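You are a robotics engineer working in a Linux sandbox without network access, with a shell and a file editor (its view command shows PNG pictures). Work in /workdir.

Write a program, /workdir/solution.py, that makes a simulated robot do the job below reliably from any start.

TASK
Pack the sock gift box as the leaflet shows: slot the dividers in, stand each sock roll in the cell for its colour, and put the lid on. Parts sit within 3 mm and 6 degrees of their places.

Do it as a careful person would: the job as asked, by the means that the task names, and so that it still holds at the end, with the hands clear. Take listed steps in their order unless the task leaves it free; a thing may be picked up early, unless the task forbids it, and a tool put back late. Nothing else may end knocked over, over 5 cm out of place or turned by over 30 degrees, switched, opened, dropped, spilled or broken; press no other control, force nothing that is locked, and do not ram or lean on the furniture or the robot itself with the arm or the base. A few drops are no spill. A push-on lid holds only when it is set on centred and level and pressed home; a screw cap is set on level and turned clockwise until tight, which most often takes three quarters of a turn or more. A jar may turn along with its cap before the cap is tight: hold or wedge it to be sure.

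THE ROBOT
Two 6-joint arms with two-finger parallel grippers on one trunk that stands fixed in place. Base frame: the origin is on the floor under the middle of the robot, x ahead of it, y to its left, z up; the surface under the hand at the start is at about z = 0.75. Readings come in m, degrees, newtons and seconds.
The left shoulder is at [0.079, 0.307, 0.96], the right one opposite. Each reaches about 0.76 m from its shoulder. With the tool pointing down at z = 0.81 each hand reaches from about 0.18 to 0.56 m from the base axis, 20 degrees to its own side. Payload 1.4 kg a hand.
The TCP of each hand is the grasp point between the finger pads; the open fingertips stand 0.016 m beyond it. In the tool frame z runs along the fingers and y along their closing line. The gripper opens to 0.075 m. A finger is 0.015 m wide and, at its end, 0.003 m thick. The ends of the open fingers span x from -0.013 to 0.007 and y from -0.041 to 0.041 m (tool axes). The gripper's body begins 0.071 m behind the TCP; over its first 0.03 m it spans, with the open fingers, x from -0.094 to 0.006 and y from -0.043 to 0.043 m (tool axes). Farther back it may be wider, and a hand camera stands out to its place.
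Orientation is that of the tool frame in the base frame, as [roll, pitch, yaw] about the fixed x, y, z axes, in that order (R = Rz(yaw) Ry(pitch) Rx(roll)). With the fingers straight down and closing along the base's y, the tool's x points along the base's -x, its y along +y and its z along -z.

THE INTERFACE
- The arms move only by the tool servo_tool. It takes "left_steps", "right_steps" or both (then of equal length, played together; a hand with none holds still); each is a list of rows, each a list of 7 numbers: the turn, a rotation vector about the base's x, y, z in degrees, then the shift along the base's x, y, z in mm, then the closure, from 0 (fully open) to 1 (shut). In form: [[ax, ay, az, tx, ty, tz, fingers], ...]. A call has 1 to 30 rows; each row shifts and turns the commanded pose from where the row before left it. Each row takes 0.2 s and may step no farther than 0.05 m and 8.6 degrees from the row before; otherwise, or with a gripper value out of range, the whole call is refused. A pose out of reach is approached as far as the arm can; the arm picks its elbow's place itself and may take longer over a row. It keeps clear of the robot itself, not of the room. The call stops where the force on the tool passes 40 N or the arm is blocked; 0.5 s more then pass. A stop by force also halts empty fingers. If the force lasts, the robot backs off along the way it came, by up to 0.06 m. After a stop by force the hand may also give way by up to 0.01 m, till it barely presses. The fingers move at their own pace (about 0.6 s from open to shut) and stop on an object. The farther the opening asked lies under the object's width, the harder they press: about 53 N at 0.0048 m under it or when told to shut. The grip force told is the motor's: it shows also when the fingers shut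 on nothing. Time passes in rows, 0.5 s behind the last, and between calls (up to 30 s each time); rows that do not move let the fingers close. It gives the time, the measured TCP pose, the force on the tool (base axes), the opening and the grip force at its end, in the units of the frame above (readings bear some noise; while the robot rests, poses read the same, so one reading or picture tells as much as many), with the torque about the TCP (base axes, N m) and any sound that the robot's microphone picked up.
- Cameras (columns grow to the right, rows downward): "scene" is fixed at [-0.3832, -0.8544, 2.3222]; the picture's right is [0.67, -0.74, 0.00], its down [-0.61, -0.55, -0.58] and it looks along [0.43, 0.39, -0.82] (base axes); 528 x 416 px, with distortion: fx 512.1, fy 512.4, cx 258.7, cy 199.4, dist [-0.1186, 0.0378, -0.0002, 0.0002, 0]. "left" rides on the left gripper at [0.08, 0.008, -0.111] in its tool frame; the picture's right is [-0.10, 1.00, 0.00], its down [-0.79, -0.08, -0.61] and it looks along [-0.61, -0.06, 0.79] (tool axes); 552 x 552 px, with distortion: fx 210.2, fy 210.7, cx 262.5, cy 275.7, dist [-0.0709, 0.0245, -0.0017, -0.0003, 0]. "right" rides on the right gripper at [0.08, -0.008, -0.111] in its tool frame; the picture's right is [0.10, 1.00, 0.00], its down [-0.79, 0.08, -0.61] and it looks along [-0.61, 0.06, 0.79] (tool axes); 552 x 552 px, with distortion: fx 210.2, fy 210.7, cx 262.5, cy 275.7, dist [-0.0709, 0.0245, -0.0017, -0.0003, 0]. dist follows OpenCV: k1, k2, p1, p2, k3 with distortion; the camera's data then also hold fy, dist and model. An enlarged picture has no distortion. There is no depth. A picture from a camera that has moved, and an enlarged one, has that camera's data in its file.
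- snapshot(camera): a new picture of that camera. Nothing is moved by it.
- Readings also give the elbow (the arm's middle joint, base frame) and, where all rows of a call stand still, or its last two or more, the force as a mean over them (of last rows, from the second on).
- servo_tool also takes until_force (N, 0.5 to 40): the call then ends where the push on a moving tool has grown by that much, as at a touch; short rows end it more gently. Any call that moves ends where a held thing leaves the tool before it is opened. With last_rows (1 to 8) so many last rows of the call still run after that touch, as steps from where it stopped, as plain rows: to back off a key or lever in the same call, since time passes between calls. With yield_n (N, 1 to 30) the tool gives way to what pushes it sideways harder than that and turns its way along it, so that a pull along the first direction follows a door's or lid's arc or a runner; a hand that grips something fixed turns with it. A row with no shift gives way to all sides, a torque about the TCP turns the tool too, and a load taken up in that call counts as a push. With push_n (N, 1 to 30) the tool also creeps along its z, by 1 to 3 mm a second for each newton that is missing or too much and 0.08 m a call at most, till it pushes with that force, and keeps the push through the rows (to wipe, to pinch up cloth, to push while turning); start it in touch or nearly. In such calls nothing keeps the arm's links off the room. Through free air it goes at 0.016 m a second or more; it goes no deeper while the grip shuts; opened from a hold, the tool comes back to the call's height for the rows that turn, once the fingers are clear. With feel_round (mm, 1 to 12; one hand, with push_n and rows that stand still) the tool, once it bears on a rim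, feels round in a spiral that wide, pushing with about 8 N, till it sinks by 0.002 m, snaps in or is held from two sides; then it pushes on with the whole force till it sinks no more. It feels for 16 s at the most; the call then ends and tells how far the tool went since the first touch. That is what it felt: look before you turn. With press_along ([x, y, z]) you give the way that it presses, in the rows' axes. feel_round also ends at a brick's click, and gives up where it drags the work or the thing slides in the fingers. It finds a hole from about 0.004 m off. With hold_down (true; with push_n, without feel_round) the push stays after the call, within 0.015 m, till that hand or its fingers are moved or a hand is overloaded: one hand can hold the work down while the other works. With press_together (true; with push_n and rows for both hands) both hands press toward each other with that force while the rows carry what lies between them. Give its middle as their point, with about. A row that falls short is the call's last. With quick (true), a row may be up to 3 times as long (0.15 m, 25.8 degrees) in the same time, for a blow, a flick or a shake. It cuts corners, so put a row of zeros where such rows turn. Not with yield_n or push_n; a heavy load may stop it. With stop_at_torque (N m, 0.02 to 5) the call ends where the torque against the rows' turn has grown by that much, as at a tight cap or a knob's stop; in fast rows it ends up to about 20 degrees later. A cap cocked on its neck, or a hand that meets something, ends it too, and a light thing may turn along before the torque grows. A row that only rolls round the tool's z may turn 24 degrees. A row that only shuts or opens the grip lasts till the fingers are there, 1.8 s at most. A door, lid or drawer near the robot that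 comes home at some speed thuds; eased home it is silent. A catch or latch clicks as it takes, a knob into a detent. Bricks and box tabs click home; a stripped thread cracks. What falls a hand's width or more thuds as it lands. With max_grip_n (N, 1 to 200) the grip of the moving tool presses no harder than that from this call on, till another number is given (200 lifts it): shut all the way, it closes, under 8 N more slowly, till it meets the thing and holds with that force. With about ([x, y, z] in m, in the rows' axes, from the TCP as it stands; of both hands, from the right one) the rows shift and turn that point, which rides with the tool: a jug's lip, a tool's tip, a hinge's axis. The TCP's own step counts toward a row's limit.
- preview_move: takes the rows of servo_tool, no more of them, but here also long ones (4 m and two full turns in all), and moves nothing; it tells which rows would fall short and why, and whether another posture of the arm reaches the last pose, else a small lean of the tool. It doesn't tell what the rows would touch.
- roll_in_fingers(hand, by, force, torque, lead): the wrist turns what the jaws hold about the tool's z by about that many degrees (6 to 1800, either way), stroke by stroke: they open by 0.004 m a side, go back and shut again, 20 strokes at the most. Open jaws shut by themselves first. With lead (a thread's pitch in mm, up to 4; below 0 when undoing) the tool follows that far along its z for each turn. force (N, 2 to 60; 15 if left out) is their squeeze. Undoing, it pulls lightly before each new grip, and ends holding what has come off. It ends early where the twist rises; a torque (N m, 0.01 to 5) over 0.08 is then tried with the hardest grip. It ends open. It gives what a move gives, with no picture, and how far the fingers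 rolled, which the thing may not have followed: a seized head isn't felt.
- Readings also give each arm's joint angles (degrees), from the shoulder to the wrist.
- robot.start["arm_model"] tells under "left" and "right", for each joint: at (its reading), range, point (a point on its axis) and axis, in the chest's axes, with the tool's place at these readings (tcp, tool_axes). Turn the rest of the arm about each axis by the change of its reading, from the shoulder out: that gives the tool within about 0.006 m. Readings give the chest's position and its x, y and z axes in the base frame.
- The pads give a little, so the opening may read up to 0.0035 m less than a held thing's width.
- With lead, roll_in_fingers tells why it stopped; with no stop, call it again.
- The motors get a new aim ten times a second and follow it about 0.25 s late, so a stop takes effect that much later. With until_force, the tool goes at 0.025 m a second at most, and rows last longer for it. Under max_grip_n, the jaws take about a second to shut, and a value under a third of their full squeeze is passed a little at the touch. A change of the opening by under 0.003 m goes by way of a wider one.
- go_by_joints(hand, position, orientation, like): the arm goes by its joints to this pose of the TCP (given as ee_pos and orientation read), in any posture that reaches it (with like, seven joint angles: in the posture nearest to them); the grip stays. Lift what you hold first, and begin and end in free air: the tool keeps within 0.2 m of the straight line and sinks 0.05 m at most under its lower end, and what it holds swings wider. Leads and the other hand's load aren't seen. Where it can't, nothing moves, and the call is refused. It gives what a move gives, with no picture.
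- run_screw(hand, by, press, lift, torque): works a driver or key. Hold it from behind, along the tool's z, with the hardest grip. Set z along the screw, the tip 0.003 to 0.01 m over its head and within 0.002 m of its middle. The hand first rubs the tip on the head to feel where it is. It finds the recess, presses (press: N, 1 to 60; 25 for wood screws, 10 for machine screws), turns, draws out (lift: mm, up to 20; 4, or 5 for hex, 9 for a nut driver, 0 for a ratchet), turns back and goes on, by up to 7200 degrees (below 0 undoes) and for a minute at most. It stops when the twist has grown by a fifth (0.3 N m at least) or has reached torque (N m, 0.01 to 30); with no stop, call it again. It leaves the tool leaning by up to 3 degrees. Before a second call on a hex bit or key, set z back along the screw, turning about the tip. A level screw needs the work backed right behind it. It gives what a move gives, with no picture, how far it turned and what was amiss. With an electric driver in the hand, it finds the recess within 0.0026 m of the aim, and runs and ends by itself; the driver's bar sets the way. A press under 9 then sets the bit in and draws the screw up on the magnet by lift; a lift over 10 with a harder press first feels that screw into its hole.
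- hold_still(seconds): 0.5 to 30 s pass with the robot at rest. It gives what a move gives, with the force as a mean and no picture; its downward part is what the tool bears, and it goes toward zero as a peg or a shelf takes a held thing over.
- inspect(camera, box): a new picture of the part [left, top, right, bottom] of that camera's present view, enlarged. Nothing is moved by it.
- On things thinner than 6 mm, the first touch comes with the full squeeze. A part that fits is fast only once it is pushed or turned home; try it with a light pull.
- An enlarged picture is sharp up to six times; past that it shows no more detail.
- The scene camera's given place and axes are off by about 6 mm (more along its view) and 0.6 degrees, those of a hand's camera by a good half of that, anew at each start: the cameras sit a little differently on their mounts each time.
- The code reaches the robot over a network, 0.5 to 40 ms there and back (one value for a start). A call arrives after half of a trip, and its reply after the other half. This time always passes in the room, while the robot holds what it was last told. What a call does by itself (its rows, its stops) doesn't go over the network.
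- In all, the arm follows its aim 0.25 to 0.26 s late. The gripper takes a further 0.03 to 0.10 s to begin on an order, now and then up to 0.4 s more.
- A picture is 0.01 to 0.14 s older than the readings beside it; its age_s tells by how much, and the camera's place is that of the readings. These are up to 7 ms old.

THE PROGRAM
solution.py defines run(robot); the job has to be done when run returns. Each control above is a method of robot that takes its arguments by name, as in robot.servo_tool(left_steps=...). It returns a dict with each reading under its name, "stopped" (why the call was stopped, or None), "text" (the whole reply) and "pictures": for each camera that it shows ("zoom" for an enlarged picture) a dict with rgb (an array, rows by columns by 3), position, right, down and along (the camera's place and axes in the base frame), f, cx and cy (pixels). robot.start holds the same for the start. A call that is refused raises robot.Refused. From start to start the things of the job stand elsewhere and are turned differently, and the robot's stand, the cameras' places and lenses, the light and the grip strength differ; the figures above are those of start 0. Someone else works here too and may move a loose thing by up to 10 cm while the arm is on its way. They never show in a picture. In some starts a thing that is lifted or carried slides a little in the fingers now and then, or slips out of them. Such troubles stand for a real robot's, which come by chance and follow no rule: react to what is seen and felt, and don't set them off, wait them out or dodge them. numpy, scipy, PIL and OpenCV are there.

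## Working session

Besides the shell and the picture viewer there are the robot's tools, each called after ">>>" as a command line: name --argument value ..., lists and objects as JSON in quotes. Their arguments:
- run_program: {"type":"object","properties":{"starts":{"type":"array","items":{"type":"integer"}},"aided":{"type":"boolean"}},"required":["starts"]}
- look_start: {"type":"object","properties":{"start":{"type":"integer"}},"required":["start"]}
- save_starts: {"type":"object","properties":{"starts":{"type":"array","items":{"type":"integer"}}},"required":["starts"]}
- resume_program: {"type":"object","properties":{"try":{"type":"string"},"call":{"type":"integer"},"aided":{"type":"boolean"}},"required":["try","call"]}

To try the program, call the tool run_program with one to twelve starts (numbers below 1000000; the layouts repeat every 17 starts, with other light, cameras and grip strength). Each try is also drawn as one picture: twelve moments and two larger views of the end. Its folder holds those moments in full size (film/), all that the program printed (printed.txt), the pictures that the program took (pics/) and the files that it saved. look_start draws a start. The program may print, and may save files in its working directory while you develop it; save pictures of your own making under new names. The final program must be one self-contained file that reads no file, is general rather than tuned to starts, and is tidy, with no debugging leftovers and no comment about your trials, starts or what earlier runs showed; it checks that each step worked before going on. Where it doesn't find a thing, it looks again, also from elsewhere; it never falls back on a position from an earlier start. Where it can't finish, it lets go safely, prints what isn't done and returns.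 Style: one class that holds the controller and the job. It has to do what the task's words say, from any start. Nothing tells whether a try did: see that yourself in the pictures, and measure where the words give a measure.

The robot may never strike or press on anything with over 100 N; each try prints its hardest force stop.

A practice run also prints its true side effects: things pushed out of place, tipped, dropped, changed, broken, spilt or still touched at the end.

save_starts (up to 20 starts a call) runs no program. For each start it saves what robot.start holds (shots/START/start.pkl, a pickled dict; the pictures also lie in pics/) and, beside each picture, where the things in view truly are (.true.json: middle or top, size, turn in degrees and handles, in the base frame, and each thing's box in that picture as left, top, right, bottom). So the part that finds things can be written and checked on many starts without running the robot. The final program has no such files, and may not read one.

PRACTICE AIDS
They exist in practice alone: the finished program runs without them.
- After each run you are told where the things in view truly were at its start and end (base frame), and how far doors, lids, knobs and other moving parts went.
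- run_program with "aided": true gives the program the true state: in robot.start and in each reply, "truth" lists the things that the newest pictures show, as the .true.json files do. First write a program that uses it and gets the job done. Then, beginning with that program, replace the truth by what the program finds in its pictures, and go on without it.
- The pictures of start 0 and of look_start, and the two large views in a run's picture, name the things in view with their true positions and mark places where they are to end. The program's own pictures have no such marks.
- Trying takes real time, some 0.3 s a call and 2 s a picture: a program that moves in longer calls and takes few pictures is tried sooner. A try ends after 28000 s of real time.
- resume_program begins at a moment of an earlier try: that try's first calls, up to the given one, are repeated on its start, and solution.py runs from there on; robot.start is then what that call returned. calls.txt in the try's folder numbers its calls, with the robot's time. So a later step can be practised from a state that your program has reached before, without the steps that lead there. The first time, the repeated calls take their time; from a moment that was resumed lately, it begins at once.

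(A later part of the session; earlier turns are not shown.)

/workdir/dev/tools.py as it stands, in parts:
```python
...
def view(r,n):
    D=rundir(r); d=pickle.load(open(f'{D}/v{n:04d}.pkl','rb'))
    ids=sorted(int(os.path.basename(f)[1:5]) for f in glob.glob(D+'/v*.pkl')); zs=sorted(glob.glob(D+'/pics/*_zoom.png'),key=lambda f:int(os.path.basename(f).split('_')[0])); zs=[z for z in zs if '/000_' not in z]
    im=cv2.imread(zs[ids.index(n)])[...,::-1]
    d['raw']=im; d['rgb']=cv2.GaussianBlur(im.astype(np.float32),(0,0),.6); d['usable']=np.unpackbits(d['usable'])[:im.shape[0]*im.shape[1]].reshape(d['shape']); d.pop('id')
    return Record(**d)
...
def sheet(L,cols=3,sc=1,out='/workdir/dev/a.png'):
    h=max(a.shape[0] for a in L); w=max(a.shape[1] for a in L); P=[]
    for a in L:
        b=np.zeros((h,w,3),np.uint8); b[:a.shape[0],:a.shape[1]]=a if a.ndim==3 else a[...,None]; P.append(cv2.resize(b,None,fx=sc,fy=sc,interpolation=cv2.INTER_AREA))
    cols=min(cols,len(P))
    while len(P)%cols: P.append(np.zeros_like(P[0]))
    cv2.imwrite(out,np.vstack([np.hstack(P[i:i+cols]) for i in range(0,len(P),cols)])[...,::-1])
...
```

>>> run_program --starts '[0,5,8,13]' --aided true

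```text
start 0: the program ran to its end; ended at 306 s after 272 calls; force stops 1, the hardest at 40 N; side effects: none; picture: runs/010_start0/film.png
truly, at the start (base frame, m): gift box middle [0.39, -0.2, 0.771], turned -90.0 degrees; long divider middle [0.44, -0.515, 0.772], turned -90.0 degrees; long divider middle [0.48, -0.515, 0.772], turned -90.0 degrees; short divider middle [0.32, -0.515, 0.772], turned -90.0 degrees; short divider middle [0.36, -0.515, 0.772], turned -90.0 degrees; short divider middle [0.4, -0.515, 0.772], turned -90.0 degrees; pink sock roll middle [0.421, 0.015, 0.78], turned -78.0 degrees; yellow sock roll middle [0.368, 0.284, 0.776], turned -113.0 degrees; green sock roll middle [0.462, 0.163, 0.78], turned -4.0 degrees; red sock roll middle [0.288, 0.322, 0.776], turned 135.0 degrees; blue sock roll middle [0.341, 0.144, 0.78], turned -80.0 degrees; grey sock roll middle [0.326, 0.067, 0.78], turned -171.0 degrees; grey sock roll middle [0.28, 0.005, 0.776], turned -35.0 degrees; blue sock roll middle [0.636, -0.021, 0.776], turned 119.0 degrees; red sock roll middle [0.451, 0.346, 0.776], turned -157.0 degrees; green sock roll middle [0.407, 0.082, 0.78], turned -105.0 degrees
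truly, at the end (base frame, m): gift box middle [0.388, -0.198, 0.771], turned -91.0 degrees; long divider middle [0.414, -0.199, 0.772], turned 89.0 degrees; long divider middle [0.363, -0.198, 0.772], turned 89.0 degrees; short divider middle [0.388, -0.249, 0.772], turned -1.0 degrees; short divider middle [0.388, -0.198, 0.772], turned -1.0 degrees; short divider middle [0.389, -0.147, 0.772], turned -1.0 degrees; pink sock roll middle [0.421, 0.015, 0.78], turned -78.0 degrees; yellow sock roll middle [0.368, 0.284, 0.776], turned -113.0 degrees; green sock roll middle [0.462, 0.163, 0.78], turned -4.0 degrees; red sock roll middle [0.288, 0.322, 0.776], turned 135.0 degrees; blue sock roll middle [0.341, 0.144, 0.78], turned -80.0 degrees; grey sock roll middle [0.326, 0.067, 0.78], turned -171.0 degrees; grey sock roll middle [0.28, 0.005, 0.776], turned -35.0 degrees; blue sock roll middle [0.636, -0.021, 0.776], turned 119.0 degrees; red sock roll middle [0.451, 0.346, 0.776], turned -157.0 degrees; green sock roll middle [0.407, 0.082, 0.78], turned -105.0 degrees

start 5: the program ran to its end; ended at 294 s after 330 calls; force stops 0; side effects: divider long0 is still touched; picture: runs/010_start5/film.png
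truly, at the start (base frame, m): gift box middle [0.39, 0.0, 0.771], turned -90.0 degrees; long divider middle [0.44, -0.315, 0.772], turned -90.0 degrees; long divider middle [0.48, -0.315, 0.772], turned -90.0 degrees; short divider middle [0.32, -0.315, 0.772], turned -90.0 degrees; short divider middle [0.36, -0.315, 0.772], turned -90.0 degrees; short divider middle [0.4, -0.315, 0.772], turned -90.0 degrees; pink sock roll middle [0.578, 0.19, 0.776], turned -35.0 degrees; yellow sock roll middle [0.271, 0.289, 0.776], turned -25.0 degrees; green sock roll middle [0.41, 0.536, 0.776], turned -90.0 degrees; red sock roll middle [0.29, 0.486, 0.776], turned -90.0 degrees; blue sock roll middle [0.4, 0.349, 0.78], turned 58.0 degrees; grey sock roll middle [0.471, 0.213, 0.78], turned 95.0 degrees; grey sock roll middle [0.319, 0.15, 0.776], turned 83.0 degrees; blue sock roll middle [0.471, 0.417, 0.78], turned 169.0 degrees; red sock roll middle [0.485, 0.49, 0.776], turned -71.0 degrees; green sock roll middle [0.327, 0.387, 0.78], turned 10.0 degrees
truly, at the end (base frame, m): gift box middle [0.397, 0.016, 0.771], turned -90.0 degrees; long divider middle [0.418, 0.023, 0.823], turned -91.0 degrees; long divider middle [0.48, -0.315, 0.772], turned -90.0 degrees; short divider middle [0.32, -0.315, 0.772], turned -90.0 degrees; short divider middle [0.36, -0.315, 0.772], turned -90.0 degrees; short divider middle [0.4, -0.315, 0.772], turned -90.0 degrees; pink sock roll middle [0.578, 0.19, 0.776], turned -35.0 degrees; yellow sock roll middle [0.271, 0.289, 0.776], turned -25.0 degrees; green sock roll middle [0.41, 0.536, 0.776], turned -90.0 degrees; red sock roll middle [0.29, 0.486, 0.776], turned -90.0 degrees; blue sock roll middle [0.4, 0.349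, 0.78], turned 58.0 degrees; grey sock roll middle [0.471, 0.213, 0.78], turned 95.0 degrees; grey sock roll middle [0.319, 0.15, 0.776], turned 83.0 degrees; blue sock roll middle [0.471, 0.417, 0.78], turned 169.0 degrees; red sock roll middle [0.485, 0.49, 0.776], turned -71.0 degrees; green sock roll middle [0.327, 0.387, 0.78], turned 10.0 degrees
ine 45, in f
    return getattr(core.GiftBoxPacker,name)(s,*a,**k)
           ~~~~~~~~~~~~~~~~~~~~~~~~~~~~~~~~^^^^^^^^^^
  File "/workdir/dev/core.py", line 870, in insert_divider
    raise RuntimeError("a divider would not go into its grooves")
RuntimeError: a divider would not go into its grooves

start 8: the program ran to its end; ended at 400 s after 413 calls; force stops 0; side effects: divider short1 is still touched; picture: runs/010_start8/film.png
truly, at the start (base frame, m): gift box middle [0.44, -0.15, 0.771], turned -90.0 degrees; long divider middle [0.49, -0.465, 0.772], turned -90.0 degrees; long divider middle [0.53, -0.465, 0.772], turned -90.0 degrees; short divider middle [0.37, -0.465, 0.772], turned -90.0 degrees; short divider middle [0.41, -0.465, 0.772], turned -90.0 degrees; short divider middle [0.45, -0.465, 0.772], turned -90.0 degrees; pink sock roll middle [0.45, 0.063, 0.78], turned -90.0 degrees; yellow sock roll middle [0.379, 0.131, 0.78], turned -53.0 degrees; green sock roll middle [0.521, 0.199, 0.78], turned -16.0 degrees; red sock roll middle [0.379, 0.267, 0.78], turned 21.0 degrees; blue sock roll middle [0.519, 0.356, 0.776], turned 92.0 degrees; grey sock roll middle [0.701, 0.01, 0.776], turned 2.0 degrees; grey sock roll middle [0.379, 0.063, 0.78], turned 132.0 degrees; blue sock roll middle [0.521, 0.267, 0.78], turned 169.0 degrees; red sock roll middle [0.449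, 0.177, 0.78], turned -104.0 degrees; green sock roll middle [0.448, 0.4, 0.776], turned 178.0 degrees
truly, at the end (base frame, m): gift box middle [0.429, -0.152, 0.771], turned -91.0 degrees; long divider middle [0.455, -0.153, 0.772], turned 89.0 degrees; long divider middle [0.404, -0.152, 0.772], turned 89.0 degrees; short divider middle [0.429, -0.152, 0.772], turned -1.0 degrees; short divider middle [0.431, -0.103, 0.843], turned -1.0 degrees; short divider middle [0.45, -0.465, 0.772], turned -90.0 degrees; pink sock roll middle [0.45, 0.063, 0.78], turned -90.0 degrees; yellow sock roll middle [0.379, 0.131, 0.78], turned -53.0 degrees; green sock roll middle [0.521, 0.199, 0.78], turned -16.0 degrees; red sock roll middle [0.379, 0.267, 0.78], turned 21.0 degrees; blue sock roll middle [0.519, 0.356, 0.776], turned 92.0 degrees; grey sock roll middle [0.701, 0.01, 0.776], turned 2.0 degrees; grey sock roll middle [0.379, 0.063, 0.78], turned 132.0 degrees; blue sock roll middle [0.521, 0.267, 0.78], turned 169.0 degrees; red sock roll middle [0.449, 0.177, 0.78], turned -104.0 degrees; green sock roll middle [0.448, 0.4, 0.776], turned 178.0 degrees
ine 45, in f
    return getattr(core.GiftBoxPacker,name)(s,*a,**k)
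           ~~~~~~~~~~~~~~~~~~~~~~~~~~~~~~~~^^^^^^^^^^
  File "/workdir/dev/core.py", line 870, in insert_divider
    raise RuntimeError("a divider would not go into its grooves")
RuntimeError: a divider would not go into its grooves

start 13: the program ran to its end; ended at 397 s after 384 calls; force stops 0; side effects: none; picture: runs/010_start13/film.png
truly, at the start (base frame, m): gift box middle [0.49, -0.15, 0.771], turned -90.0 degrees; long divider middle [0.54, -0.465, 0.772], turned -90.0 degrees; long divider middle [0.58, -0.465, 0.772], turned -90.0 degrees; short divider middle [0.42, -0.465, 0.772], turned -90.0 degrees; short divider middle [0.46, -0.465, 0.772], turned -90.0 degrees; short divider middle [0.5, -0.465, 0.772], turned -90.0 degrees; pink sock roll middle [0.5, 0.063, 0.78], turned -90.0 degrees; yellow sock roll middle [0.429, 0.131, 0.78], turned -53.0 degrees; green sock roll middle [0.571, 0.199, 0.78], turned -16.0 degrees; red sock roll middle [0.497, 0.251, 0.78], turned -108.0 degrees; blue sock roll middle [0.379, 0.366, 0.776], turned -115.0 degrees; grey sock roll middle [0.571, 0.063, 0.78], turned 95.0 degrees; grey sock roll middle [0.429, 0.063, 0.78], turned 132.0 degrees; blue sock roll middle [0.571, 0.267, 0.78], turned 169.0 degrees; red sock roll middle [0.429, 0.199, 0.78], turned -154.0 degrees; green sock roll middle [0.741, 0.009, 0.776], turned 110.0 degrees
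truly, at the end (base frame, m): gift box middle [0.491, -0.151, 0.771], turned -89.0 degrees; long divider middle [0.517, -0.151, 0.772], turned 91.0 degrees; long divider middle [0.466, -0.151, 0.772], turned 91.0 degrees; short divider middle [0.492, -0.202, 0.772], turned 1.0 degrees; short divider middle [0.491, -0.151, 0.772], turned 1.0 degrees; short divider middle [0.49, -0.1, 0.772], turned 1.0 degrees; pink sock roll middle [0.5, 0.063, 0.78], turned -90.0 degrees; yellow sock roll middle [0.429, 0.131, 0.78], turned -53.0 degrees; green sock roll middle [0.571, 0.199, 0.78], turned -16.0 degrees; red sock roll middle [0.497, 0.251, 0.78], turned -108.0 degrees; blue sock roll middle [0.379, 0.366, 0.776], turned -115.0 degrees; grey sock roll middle [0.571, 0.063, 0.78], turned 95.0 degrees; grey sock roll middle [0.429, 0.063, 0.78], turned 132.0 degrees; blue sock roll middle [0.571, 0.267, 0.78], turned 169.0 degrees; red sock roll middle [0.429, 0.199, 0.78], turned -154.0 degrees; green sock roll middle [0.755, 0.042, 0.776], turned 124.0 degrees
```

```bash
cd /workdir/dev; ./lg 010_start5 0 75 -g | cut -c1-130; echo; ./lg 010_start0 | grep -B3 -A3 STOP | cut -c1-200;  ./lg 010_start13 -t | grep -n 'green \[7' | cut -c1-100
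```

```text
#0 >> find_box 
#3 box [-54.7 125.2 0.4 -0.7 -0. 2.6] 0.96 79 
#3 >> calibrate right 
#4 >> calibrate_mount right 
#8 box [2. 11.8 2.9 1.9 -4. 0.4] 1.0 167 
#10 box [1.2 -0.2 1. -0.4 -0.9 -0.5] 0.99 155 
#12 box [0.9 0.8 1. 0.5 -0.1 0.2] 0.95 149 
#12 >> calibrate left 
#14 >> calibrate_mount left 
#18 box [14.6 -9.3 -1. -1.3 1.5 -2.] 0.99 157 
#20 box [2.5 0.6 0.8 -0.2 -0.1 0.2] 0.99 151 
#22 box [0.9 -0.3 -1. -0.2 -0.1 -0.] 0.92 143 
#23 >> slot_divider 209.0 1 25.5 
#23 >> find_dividers 209.0 
#25 dividers (209.0 [420.3 -322.3] 2.12) (209.0 [460. -323.9] 1.94) (158.0 [380.3 -320.7] 1.36) (158.0 [488.6 -387.] 0.97) 
#25 plan 7.42 10.0 88.09 90.0 
#25 >> take_divider right . 
#27 hover (209.0 [-0.5 0.8 -0.3 0. 0.2 -0.1] 2.4) 
#31 hover (209.0 [-0.1 0.4 -0.3 -0. -0.1 -0.1] 1.81) 
#38 held [0. 0. 0.2 -0. 0.1 0.] 1.0 25 
#38 >> insert_divider right 209.0 . . 
#40 box [-0.7 0.6 -0.9 -0.2 0.3 -0.1] 0.84 114 
#41 held [-8. -0. -0.3 0. 0. 0.] 0.92 23 
#41 guide [-0.6 9.9 -17. -0.1 -0. -0.5] 
#43 track [-0.8 -0.7 -0.1 -0.1 -0.1 0.1] 0.98 130 
#43 guide [-0.3 4. -10.4 0. -0.1 0.1] 
#45 track [0.1 0. 0. 0. 0.1 -0.] 0.99 133 
#45 guide [-1.1 -1.9 -6.8 -0.4 0.8 -0.1] 
#47 track [0.1 -0.1 0.3 0.1 0. -0.] 0.99 132 
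#47 guide [0.4 -0.8 0.1 0.1 0.2 0.] 
#47 guide [0.4 -0.8 -10.9 0.1 0.2 0.] 
#49 track [0.5 -0.6 -0.3 -0. 0.1 -0.2] 1.0 133 
#49 guide [0.1 -1.8 -10.1 -0.1 0.1 0.] 
#51 track [0.2 0. -0. -0. -0. -0.] 1.0 133 
#51 guide [-0. -1.9 -10. -0.1 0.1 0.] 
#53 track [-0.2 0. -0.2 0. -0. 0.1] 0.99 132 
#53 guide [-0.3 -1.8 -9.1 -0.5 -0.1 0.] 
#54 wiggled 1.63 
#55 slid [-1.7 -1.5 -35.5 -1.1 0.1 -0.] 
#56 wiggled 0.7 
#59 box [-0.6 0.3 -0.3 -0. 0.2 0.1] 0.97 136 
#60 held [-4.5 -0. 0. 0. -0.6 0.] 0.55 16 
#60 guide [-0.8 5.1 -17.1 -0.4 0.1 0.1] 
#62 track [-0.2 0.2 -0. -0. 0. -0.] 0.98 132 
#62 guide [0.1 2.3 -12.5 -0.4 0.1 -0.] 
#64 track [-0.3 0.1 0.3 -0. 0. 0.1] 0.99 132 
#64 guide [-0.5 1.7 -5.1 -0.2 -0.2 -0.] 
#66 track [0.4 0.1 -0.2 -0. -0. -0.1] 0.98 132 
#66 guide [-0.8 -0.9 -0.3 -0.1 0.2 -0.1] 
#68 track [0.1 -0. -0. 0. 0. 0.1] 0.97 131 
#68 guide [-0.8 -0.9 0.2 -0.2 0.3 -0.1] 
#70 track [0.1 -0.2 -0.1 -0. 0.1 -0.1] 0.97 131 
#70 guide [-0.8 -1. 0.2 -0.2 0.3 -0.1] 
#72 track [-0.3 -0. 0.2 -0. -0. -0.] 0.98 132 
#72 guide [-0.1 -0.8 0.1 -0. 0.1 0.2] 
#72 guide [-0.1 -0.8 -10.9 -0. 0.1 0.2] 
#74 track [-0. 0.2 -0.1 0.1 -0. 0.1] 0.98 132 
#74 guide [-0.2 -0.8 -10.9 -0.1 0.1 0.2] 

#212 >> take_divider right . 
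#214 hover (158.0 [-1.4 8. 2.2 0. -0.2 0.5] 1.51) 
#217 hover (158.0 [-1.6 1.4 1.6 0. -0.2 0.4] 1.22) 
 #220 t261.9 r n5 d [0. 0. 0.] at [319.6 -504.1 790.] F [-0.7,0.6,-0.6] op 3.0 g 0.0 STOP stopped in row 1 (right hand): the force on the tool passed its limit at 40 N (the readings are from after the
 #221 t263.4 r n5 d [0. 0. 24.] at [318.1 -502.7 808.4] F [0.1,-0.3,-0.5] op 2.0 g 52.7 TEXT stops so far: 1,the hardest at 40 N 
#222 held [0.5 -0.3 -0. 0. -0. 0.1] 0.84 16 
#222 >> insert_divider right 158.0 . . 
58: #101 TRUE long [521,-249,830] y31 t17; green [746,21,776] y118 t0 
59: #102 TRUE gift box [486,-148,771] y-89 t0; long [512,-147,772] y91 t0; long [466,-151,827] y89 t
142: #228 TRUE gift box [488,-149,771] y-89 t0; long [514,-148,772] y91 t0; long [463,-149,772] y91 
224: #348 TRUE gift box [491,-151,771] y-89 t0; long [517,-150,772] y91 t0; long [466,-151,772] y91 
```

```bash
cd /workdir/dev; tail -qn1 ../runs/010_*/log.txt; for s in 0 8 13; do ./lg 010_start$s | grep -v 'hover\|>>\|wiggled\|slid\|File\|~~\|return' | cut -c1-150 | head -32 | tr '\n' ' '; echo; echo; done; python3 tools.py 010_start5 3 .9 38 41 60
```

```text
END 272 calls 306.3 s; real 405
END 384 calls 397.5 s; real 594
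END 330 calls 294.3 s; real 479
END 413 calls 400.3 s; real 602
#25 dividers (209.0 [446. -511.7] 1.74) (209.0 [486.4 -511.6] 1.61) (209.0 [406.6 -537.5] 1.12) (209.0 [366.2 -538.] 1.02) (209.0 [517.1 -577.3] 1.01) #25 plan 7.58 10.0 -89.21 90.0  #29 dividers (209.0 [447.1 -510.7] 1.8) (209.0 [487.3 -510.] 1.67) (209.0 [407.9 -536.7] 1.15) (158.0 [367. -511.9] 1.02) (209.0 [518.8 -575.8] 0.96)  #29 plan 7.51 10.0 -88.89 90.0  #33 dividers (209.0 [487.2 -510.9] 1.67) (209.0 [447.3 -512.1] 1.66) (158.0 [407.1 -511.9] 1.13) (158.0 [366.6 -512.1] 1.03) (209.0 [517.6 -585.6] 0.9 #33 plan 7.46 10.0 -88.97 90.0  #43 held [-0.6 -0. -0.4 0. -0.3 0.1] 0.88 22  #47 held [-0. 0. 0.7 -0. -0.2 -0.] 1.0 25  #72 seated [1.1 0.3 0.4 -0. 0.1 -0.] 0.95 76  #72 plan 7.36 10.0 -88.88 90.0  #87 held [-0.3 -0. -0.2 0. -0.2 -0.] 0.76 19  #91 held [-0. 0. 0.6 -0. -0.4 -0.] 1.0 25  #116 seated [-0.3 -0.1 0. 0. -0.1 -0.1] 0.94 67  #116 plan 7.6 10.0 -89.03 -0.0  #128 held [-1. -0.1 -0. 0. -0. 0.1] 0.82 14  #131 held [-0. 0. -0.1 -0. 0.2 -0.] 1.0 17  #163 seated [-0.4 -0.1 0.1 0. 0.2 -0.1] 0.95 55  #163 plan 7.53 10.0 -88.98 -0.0  #174 held [-0.3 -0.1 -0.2 0. -0.2 0.1] 0.82 14  #177 held [-0.3 0. 0.6 -0. -0.1 -0.] 1.0 17  #203 seated [-0.1 -0.1 0.1 0. -0.1 -0.] 0.95 55  #205 dividers (158.0 [515.8 -550.7] 1.02)  #205 plan 6.9 15.0 -89.41 -0.0  #209 dividers (209.0 [519.1 -574.6] 0.98)  #211 dividers  #212 dividers (209.0 [279. -540.3] 1.27) (209.0 [506.5 -676.6] 1.26) (158.0 [318.2 -514.4] 1.13) (209.0 [217.6 -369.5] 1.06) (209.0 [217.6 -583.] 1.03 #212 plan 7.65 10.0 -89.96 -0.0   #220 t261.9 r n5 d [0. 0. 0.] at [319.6 -504.1 790.] F [-0.7,0.6,-0.6] op 3.0 g 0.0 STOP stopped in row 1 (right hand): the force on the tool passed   #221 t263.4 r n5 d [0. 0. 24.] at [318.1 -502.7 808.4] F [0.1,-0.3,-0.5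] op 2.0 g 52.7 TEXT stops so far: 1,the hardest at 40 N  #222 held [0.5 -0.3 -0. 0. -0. 0.1] 0.84 16   #223 t267.8 r n19 d [62.9 254.2 25.6] at [383.5 -252. 839.5] F [0.9,0.1,0.7] op 2.0 g 53.0 TEXT stops so far: 1,the hardest at 40 N  #225 held [-0.2 -0. -0.8 -0. 0.5 -0.] 1.0 17  

#25 dividers (209.0 [484.1 -469.1] 1.82) (209.0 [523.4 -469.1] 1.65) (158.0 [444. -468.4] 1.3) (158.0 [404.2 -467.7] 1.27) (209.0 [549.2 -519.9] 1.25) #25 plan 7.41 10.0 -90.48 90.0  #37 held [-0.3 0.1 -0.2 -0. -0.3 -0.1] 0.84 21  #41 held [-0. 0. 0.1 -0. 0.1 -0.] 0.96 24  #68 seated [-0. -0. 0.8 0. 0.1 -0.] 0.92 71  #68 plan 7.29 10.0 -90.34 90.0  #82 held [-0.3 -0. -0.3 0. -0.4 -0.1] 0.76 19  #86 held [-0.3 0. -1.1 -0. 0.4 -0.] 0.88 22  #111 seated [0.1 -0.1 0.1 0. -0. -0.] 0.87 60  #111 plan 7.51 10.0 -90.79 -0.0  #122 held [-1. -0.1 -0. 0. -0. 0.] 0.82 14  #125 held [0. 0. -0.3 -0. 0.3 -0.] 0.84 16  #151 held [-0.2 0. -0.3 -0. 0.3 -0.] 0.89 17  #181 seated [0. -0.1 0.3 0. -0.1 -0.] 1.0 58  #181 plan 7.46 10.0 -90.66 -0.0  #192 held [-0.2 -0.1 0.1 0. 0.2 0.1] 1.0 17  #195 held [-0. 0. 0.1 -0. 0.2 -0.] 0.94 16  #221 held [-0.3 0. -0. -0. 0.3 -0.] 0.94 16  #248 held [-0.3 0. -0.1 -0. 0.3 -0.] 0.94 16  #269 held [-0.2 0. -0.1 -0. 0.3 -0.] 0.94 16  #293 held [-0.3 0. 0. -0. 0.3 -0.] 0.94 16  #322 held [-0.3 0. 0.1 -0. 0.3 -0.] 0.94 16  #341 held [-0.3 0. 0. -0. 0.2 -0.] 0.94 16  #358 held [-0. 0. -0. -0. 0.2 -0.] 0.94 16  #384 held [-0.3 0. -0.1 -0. 0.3 -0.] 0.94 16  #394 held [-0.3 0. 0. -0. 0.2 -0.] 0.94 16  #400 held [-0.3 0. -0. -0. 0.2 -0.] 0.94 16  #410 held [-0.3 0. 0. -0. 0.2 -0.] 0.94 16  Traceback (most recent call last):   try: (body or Dev.pack)(p)   self.slot_divider(SHORT,0,line)   elif self.insert_divider(arm,size,held,plan.place):  

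#25 dividers (209.0 [565.6 -474.1] 1.8) (209.0 [524.7 -473.2] 1.78) (158.0 [405.2 -471.] 1.32) (158.0 [445. -471.5] 1.27) (158.0 [484.6 -471.9] 1.18)  #25 plan 7.28 10.0 -90.42 90.0  #36 held [-0.3 -0. -0. 0. -0. 0.] 0.84 21  #40 held [-7.5 0. 0.8 -0. -0.3 -0.] 0.88 22  #57 held [7.7 -0. -0. 0. -0.5 -0.] 0.66 19  #85 seated [0.8 -0. 0.4 0. 0.2 -0.] 0.99 74  #85 plan 6.27 25.0 -90.42 90.0  #100 held [-0.3 0. -0.1 -0. -0.1 -0.3] 1.0 19  #104 held [0.2 0. 0.8 -0. -0.1 -0.] 1.0 19  #135 seated [0.1 -0.3 0.5 0. -0.2 -0.] 0.88 74  #135 plan 7.43 10.0 89.24 -0.0  #139 dividers (158.0 [445.6 -473.5] 1.26) (209.0 [405.9 -498.5] 1.23) (158.0 [485.6 -474.7] 1.09) (209.0 [582.8 -581.9] 0.91) (158.0 [342.9 -329.] 0.8 #139 plan 7.43 10.0 89.08 -0.0  #143 dividers (158.0 [445.6 -473.6] 1.26) (209.0 [405.6 -498.4] 1.25) (158.0 [485.1 -474.] 1.12) (209.0 [584.1 -523.4] 0.97)  #143 plan 7.43 10.0 -90.78 -0.0  #156 held [-0.7 -0.1 -0. 0. -0. 0.] 0.82 14  #159 held [-0.3 0. -0.2 -0. 0.2 -0.] 1.0 17  #174 held [-0.3 0. -0.2 -0. 0.2 -0.] 1.0 17  #195 held [-0.3 0. -0.2 -0. 0.2 -0.] 1.0 17  #211 held [-0.3 0. -0.3 -0. 0.1 -0.] 1.0 17  #241 seated [0.2 0. -1.4 -0. -0.2 -0.] 0.95 55  #241 plan 7.37 10.0 -90.69 -0.0  #252 held [-0.5 -0. -0. 0. -0. -0.] 0.82 14  #255 held [-0.3 0. -0.2 -0. -0.2 -0.] 0.95 18  #273 held [-0.3 0. -0.1 -0. -0.2 -0.] 0.95 18  #304 seated [-0.2 -0.1 0.4 0. -0.2 -0.] 0.95 55  #306 dividers (209.0 [404.7 -497.6] 1.23) (158.0 [580. -561.8] 0.92) (158.0 [341.3 -334.] 0.83)  #306 plan 7.46 10.0 89.2 -0.0  #310 dividers (209.0 [405.2 -498.4] 1.22) (209.0 [581.5 -590.4] 0.87)  #312 dividers (209.0 [593.9 -521.6] 0.92)  #313 dividers (209.0 [394.6 -454.4] 1.45) (158.0 [421. -468.5] 1.28) (209.0 [618.8 -601.5] 1.19) (209.0 [702.7 -609.9] 0.86)  #313 plan 7.46 10.0 -90.36 -0.0  
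```

View /workdir/dev/a.png

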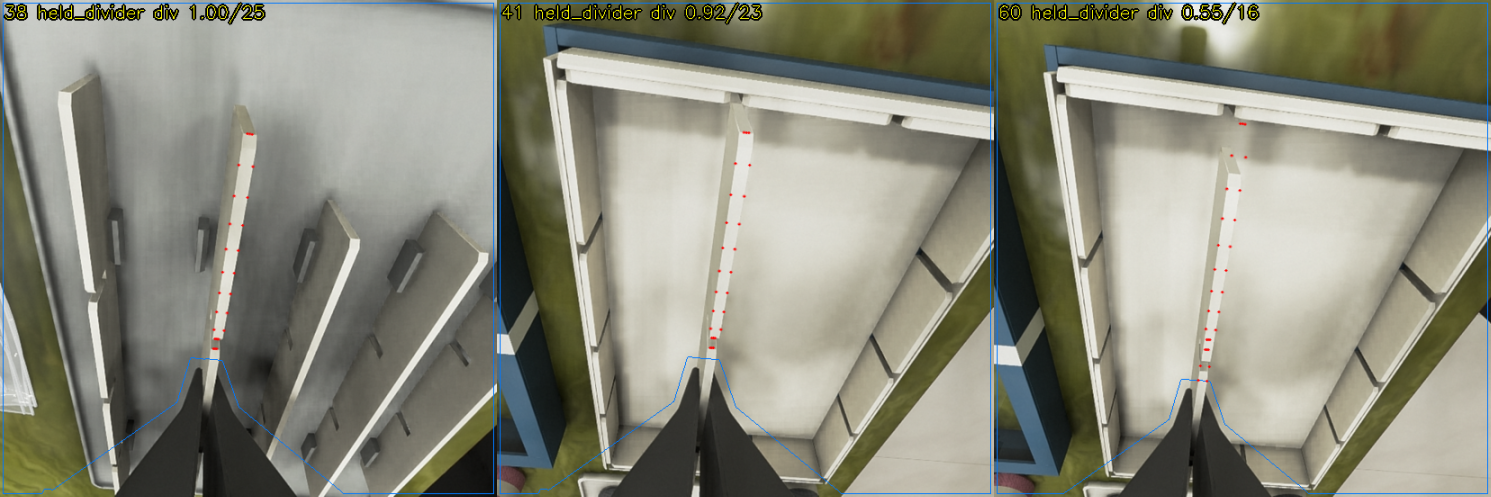

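```bash
cd /workdir/dev; rm a.png; ./lg 010_start8 194 247 -v | grep -v track | cut -c1-125 | sed 's/ op 2.*//'; python3 tools.py 010_start8 3 .9 203 207 213
```

```text
#194 box [-0.3 3. 0.5 -0.1 -0.2 -0.] 0.88 175 
#195 held [-0. 0. 0.1 -0. 0.2 -0.] 0.94 16 
#195 guide [-1.7 5.2 -19.5 -0. -0.1 0.7] 
 #196 t223.5 r n2 d [-1.2 4.1 -7.] at [434.1 -95.8 836.3] F [0.1,0.6,0.7]
 #196 TRUE short [443,-99,819] y-1 t1 
#197 guide [-0.1 0.7 -11.8 -0.1 0. -0.1] 
 #198 t224.6 r n2 d [-0.1 0.5 -7.] at [434.3 -95.4 829.6] F [0.3,0.8,0.4]
 #198 TRUE short [443,-99,813] y-1 t1 
#199 guide [-0.2 0.6 -5. -0.1 0.1 -0.1] 
 #200 t225.6 r n2 d [-0.2 0.4 -5.] at [434. -95.5 824.5] F [0.8,1.0,0.5]
 #200 TRUE short [443,-99,808] y-1 t1 
#201 guide [-0.2 0.5 0.1 -0.1 0.1 -0.1] 
#201 guide [-0.2 0.5 -10.9 -0.1 0.1 -0.1] 
 #202 t226.6 r n2 d [-0.1 0.4 -3.] at [434. -94.9 823.5] F [-0.9,-0.7,1.9]
 #202 TRUE short [443,-98,807] y-1 t1 
#203 guide [-0.2 0. -10.2 -0.2 0.2 -0.1] 
 #204 t227.6 r n2 d [-0.1 -0. -3.] at [433.7 -94.6 823.] F [-1.3,-1.1,2.3]
 #204 TRUE short [443,-98,806] y-1 t2 
#205 guide [0.1 -0.4 -9.6 0.2 0.3 -0.1] 
 #206 t228.6 r n2 d [0.1 -0.3 -3.] at [434. -94.9 823.] F [-2.2,-0.8,2.3]
 #206 TRUE gift box [442,-149,771] y-91 t0; short [442,-149,772] y-1 t0; short [443,-98,807] y-1 t2 
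#207 guide [0.1 -0.4 -9.9 0.2 0.1 -0.2] 
 #208 t229.7 r n2 d [0.1 -0.4 -3.] at [434.3 -95.1 822.5] F [0.4,1.0,5.8]
 #208 TRUE long [417,-149,772] y89 t0 
#209 guide [0.3 -0.5 -9.5 0.2 0.2 -0.2] 
 #210 t233.2 r n14 d [0. 0. 0.] at [432.9 -95.4 809.1] F [1.6,1.7,-1.0]
 #210 TRUE gift box [440,-148,771] y-91 t0; long [466,-148,772] y89 t0; long [415,-148,772] y89 t0; short [440,-148,772] y-1 
#210 wiggled 13.35 
 #211 t234.1 r n2 d [1.3 -0.2 -5.] at [433. -94.5 806.4] F [0.1,0.2,0.9]
 #211 TRUE short [441,-148,772] y-1 t0; short [441,-97,789] y-1 t1 
 #212 t235.1 r n2 d [1.2 -1. -5.] at [433.3 -95.1 803.8] F [-0.8,0.0,0.0]
 #212 TRUE short [441,-97,787] y-1 t1 
 #213 t236.0 r n2 d [1. -0.5 -5.] at [434.4 -95.3 797.3] F [-0.2,0.2,0.5]
 #213 TRUE gift box [441,-148,771] y-91 t0; long [467,-148,772] y89 t0; long [416,-147,772] y89 t0; short [442,-147,772] y-1 
 #214 t237.0 r n2 d [0.1 -0.3 -5.] at [434.5 -95.1 792.5] F [0.4,0.2,0.8]
 #214 TRUE short [442,-97,776] y-1 t1 
 #215 t237.9 r n2 d [0. -0.5 -5.] at [434.6 -95.6 790.4] F [0.1,-0.4,2.8]
 #215 TRUE short [443,-97,774] y-1 t1 
 #216 t238.8 r n2 d [-0.1 -0.1 -5.] at [434.6 -95.5 790.] F [-2.1,-0.9,4.6]
 #216 TRUE gift box [442,-148,771] y-91 t0; short [443,-97,773] y-1 t1 
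#216 slid [-0.1 -0.2 -5. -0.2 0. 0.] 
 #217 t242.2 r n14 d [0. 0. 0.] at [434.3 -94.8 789.9] F [-1.1,-0.6,4.4]
#217 wiggled 0.1 
 #218 t243.7 r n5 d [0. 0. 39.8] at [434.9 -96.3 814.9] F [2.0,0.7,-1.0]
 #218 TRUE short [443,-98,797] y-1 t1 
 #219 t245.1 r n4 d [-2.4 -0.8 21.4] at [434.4 -96.9 841.5] F [0.2,0.0,0.2]
 #219 TRUE long [467,-150,772] y89 t0; short [442,-98,824] y-1 t1 
#220 box [0.5 -0.4 0.7 -0.2 -0.1 -0.5] 0.92 179 
#221 held [-0.3 0. -0. -0. 0.3 -0.] 0.94 16 
#221 guide [0.6 0. -16.7 -0.2 -0.3 -0.3] 
 #222 t246.2 r n2 d [0.5 -0. -7.] at [434. -97.1 834.6] F [1.3,-0.5,-0.5]
 #222 TRUE short [442,-98,818] y-1 t1 
#223 guide [0.9 0.2 -9.8 -0.4 0.1 -0.4] 
 #224 t247.3 r n2 d [0.8 0.1 -7.] at [435.2 -96.7 829.7] F [0.4,-0.2,0.2]
 #224 TRUE short [444,-98,813] y-1 t1 
#225 guide [-0.5 0.3 -5.1 -0.3 0.3 -0.1] 
 #226 t248.3 r n2 d [-0.3 0.2 -5.1] at [434.9 -96.7 824.1] F [-0.7,-0.6,0.1]
 #226 TRUE short [443,-99,807] y-1 t1 
#227 guide [-0.2 0.4 0.4 -0.1 -0.1 -0.] 
#227 guide [-0.2 0.4 -10.6 -0.1 -0.1 -0.] 
 #228 t249.3 r n2 d [-0.1 0.2 -3.] at [434.7 -96. 823.9] F [-0.6,-0.1,1.3]
#229 guide [-0.2 0.1 -10.4 -0.1 -0.1 0.1] 
 #230 t250.4 r n2 d [-0.1 0.1 -3.] at [434.8 -96. 823.6] F [-0.9,-0.4,2.8]
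#231 guide [-0. 0.1 -10.3 -0.1 -0. 0.1] 
 #232 t251.4 r n2 d [-0. -0. -3.] at [434.8 -95.6 823.3] F [-0.6,0.3,2.7]
#233 guide [0.2 0.1 -10. -0. 0.1 0.1] 
 #234 t252.4 r n2 d [0.1 0. -3.] at [435.3 -96.4 822.4] F [-0.4,-0.4,4.6]
#235 guide [0.4 0.2 -9.4 0.1 0.2 -0.1] 
 #236 t255.8 r n14 d [0. 0. 0.] at [434.4 -96.8 808.3] F [-0.6,0.1,0.4]
 #236 TRUE gift box [442,-150,771] y-91 t0; long [468,-150,772] y89 t0; short [443,-149,772] y-1 t0; short [443,-99,791] y-1 
#236 wiggled 14.07 
 #237 t256.8 r n2 d [1.1 0.2 -5.] at [435.3 -96.8 807.5] F [-1.1,-0.3,0.1]
 #238 t257.7 r n2 d [0.4 0.2 -5.] at [435.7 -96.9 802.3] F [0.3,1.2,-0.1]
 #238 TRUE short [444,-98,785] y-1 t1 
 #239 t258.6 r n2 d [0. 0.3 -5.] at [435.8 -97. 797.1] F [-3.2,-1.3,-0.8]
 #239 TRUE gift box [443,-150,771] y-91 t0; short [444,-98,780] y-1 t1 
 #240 t259.6 r n2 d [-0.1 0.4 -5.] at [435.9 -96.3 793.] F [-0.5,0.3,1.2]
 #240 TRUE gift box [443,-149,771] y-91 t0; short [444,-98,776] y-1 t1 
 #241 t260.5 r n2 d [-0.2 -0.2 -5.] at [435.8 -96. 790.2] F [0.3,-0.2,3.5]
 #241 TRUE long [418,-149,772] y89 t0; short [444,-98,774] y-1 t1 
#241 slid [-0.1 -0.5 -5.2 0.1 0. 0.1] 
 #242 t263.9 r n14 d [0. 0. 0.] at [435.5 -95.9 790.2] F [-0.3,0.6,1.3]
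#242 wiggled -0.01 
 #243 t264.8 r n2 d [0.2 -0.5 -5.] at [435.2 -95.6 789.7] F [-2.7,-1.4,4.4]
 #243 TRUE short [444,-98,773] y-1 t1 
#243 slid [0.5 -0.9 -4.7 -0.4 -0. -0.] 
 #244 t268.2 r n14 d [0. 0. 0.] at [435.4 -95.8 789.8] F [-1.3,-0.9,4.0]
#244 wiggled -0.1 
 #245 t269.7 r n5 d [0. 0. 39.6] at [435.1 -96.5 814.7] F [-0.4,-0.1,-0.3]
 #245 TRUE long [468,-151,772] y89 t0; long [417,-150,772] y89 t0; short [442,-150,772] y-1 t0; short [444,-99,798] y-1 t1 
 #246 t271.1 r n4 d [-1.7 -1.3 21.7] at [434.7 -97.7 840.8] F [0.8,0.4,0.4]
 #246 TRUE gift box [442,-151,771] y-91 t0; long [467,-151,772] y89 t0; long [416,-150,772] y89 t0; short [443,-100,824] y-1 
#247 box [0.6 -1. 0.6 -0.2 -0.2 -0.9] 0.93 181 Traceback (most recent call last):
  File "/workdir/dev/tools.py", line 28, in <module>
    v=view(r,n); im=v.raw.copy(); F=[]
  File "/workdir/dev/tools.py", line 6, in view
    D=rundir(r); d=pickle.load(open(f'{D}/v{n:04d}.pkl','rb'))
                               ~~~~^^^^^^^^^^^^^^^^^^^^^^^^^^
FileNotFoundError: [Errno 2] No such file or directory: '/workdir/runs/010_start8/v0213.pkl'
```

View /workdir/dev/a.png

```text
The path /workdir/dev/a.png does not exist. Please provide a valid path.
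```

```bash
cd /workdir/dev; ./lg 010_start0 25 33 | grep hover;  ./lg 010_start13 135 143 | grep hover; ./lg 010_start13 157 172 -v | grep -v 'track\|guide' | cut -c1-125 | sed 's/ op 2.*//' | tail -12;  python3 - <<'E'
from tools import *
sheet([view('010_start0',27).raw,view('010_start13',137).raw,view('010_start13',25).raw],3,.8)
E
```

```text
#27 hover (158.0 [-25.6 0.3 2.7 0. -0.2 -0.1] 1.29) 
#31 hover (158.0 [-24.5 -1.5 2.9 -0. -0.2 -0.5] 1.4) 
#137 hover 
#141 hover 
 #164 t195.8 r n2 d [0. -0. -5.] at [481.4 -143.1 825.6] F [-1.0,0.0,-0.2]
 #164 TRUE short [490,-149,809] y1 t1 
 #166 t196.8 r n2 d [-0.4 -0.2 -3.] at [481.4 -142.7 825.1] F [0.2,0.0,2.0]
 #168 t197.8 r n2 d [-0.5 -0.4 -3.] at [481.8 -142.9 824.6] F [0.2,0.1,4.8]
 #168 TRUE short [490,-149,808] y1 t1 
 #170 t201.1 r n14 d [0. 0. 0.] at [482.6 -142.8 824.] F [-0.7,-1.0,3.1]
 #170 TRUE short [491,-149,808] y1 t2 
#170 wiggled 0.64 
 #171 t202.7 r n5 d [0. 0. 36.9] at [478.6 -144.2 847.6] F [-1.5,0.4,0.3]
 #171 TRUE short [486,-150,831] y1 t0 
 #172 t204.0 r n4 d [1.3 -0.4 -12.] at [480.3 -143.5 843.2] F [-1.2,0.1,-0.1]
 #172 TRUE short [488,-149,827] y1 t1 
```

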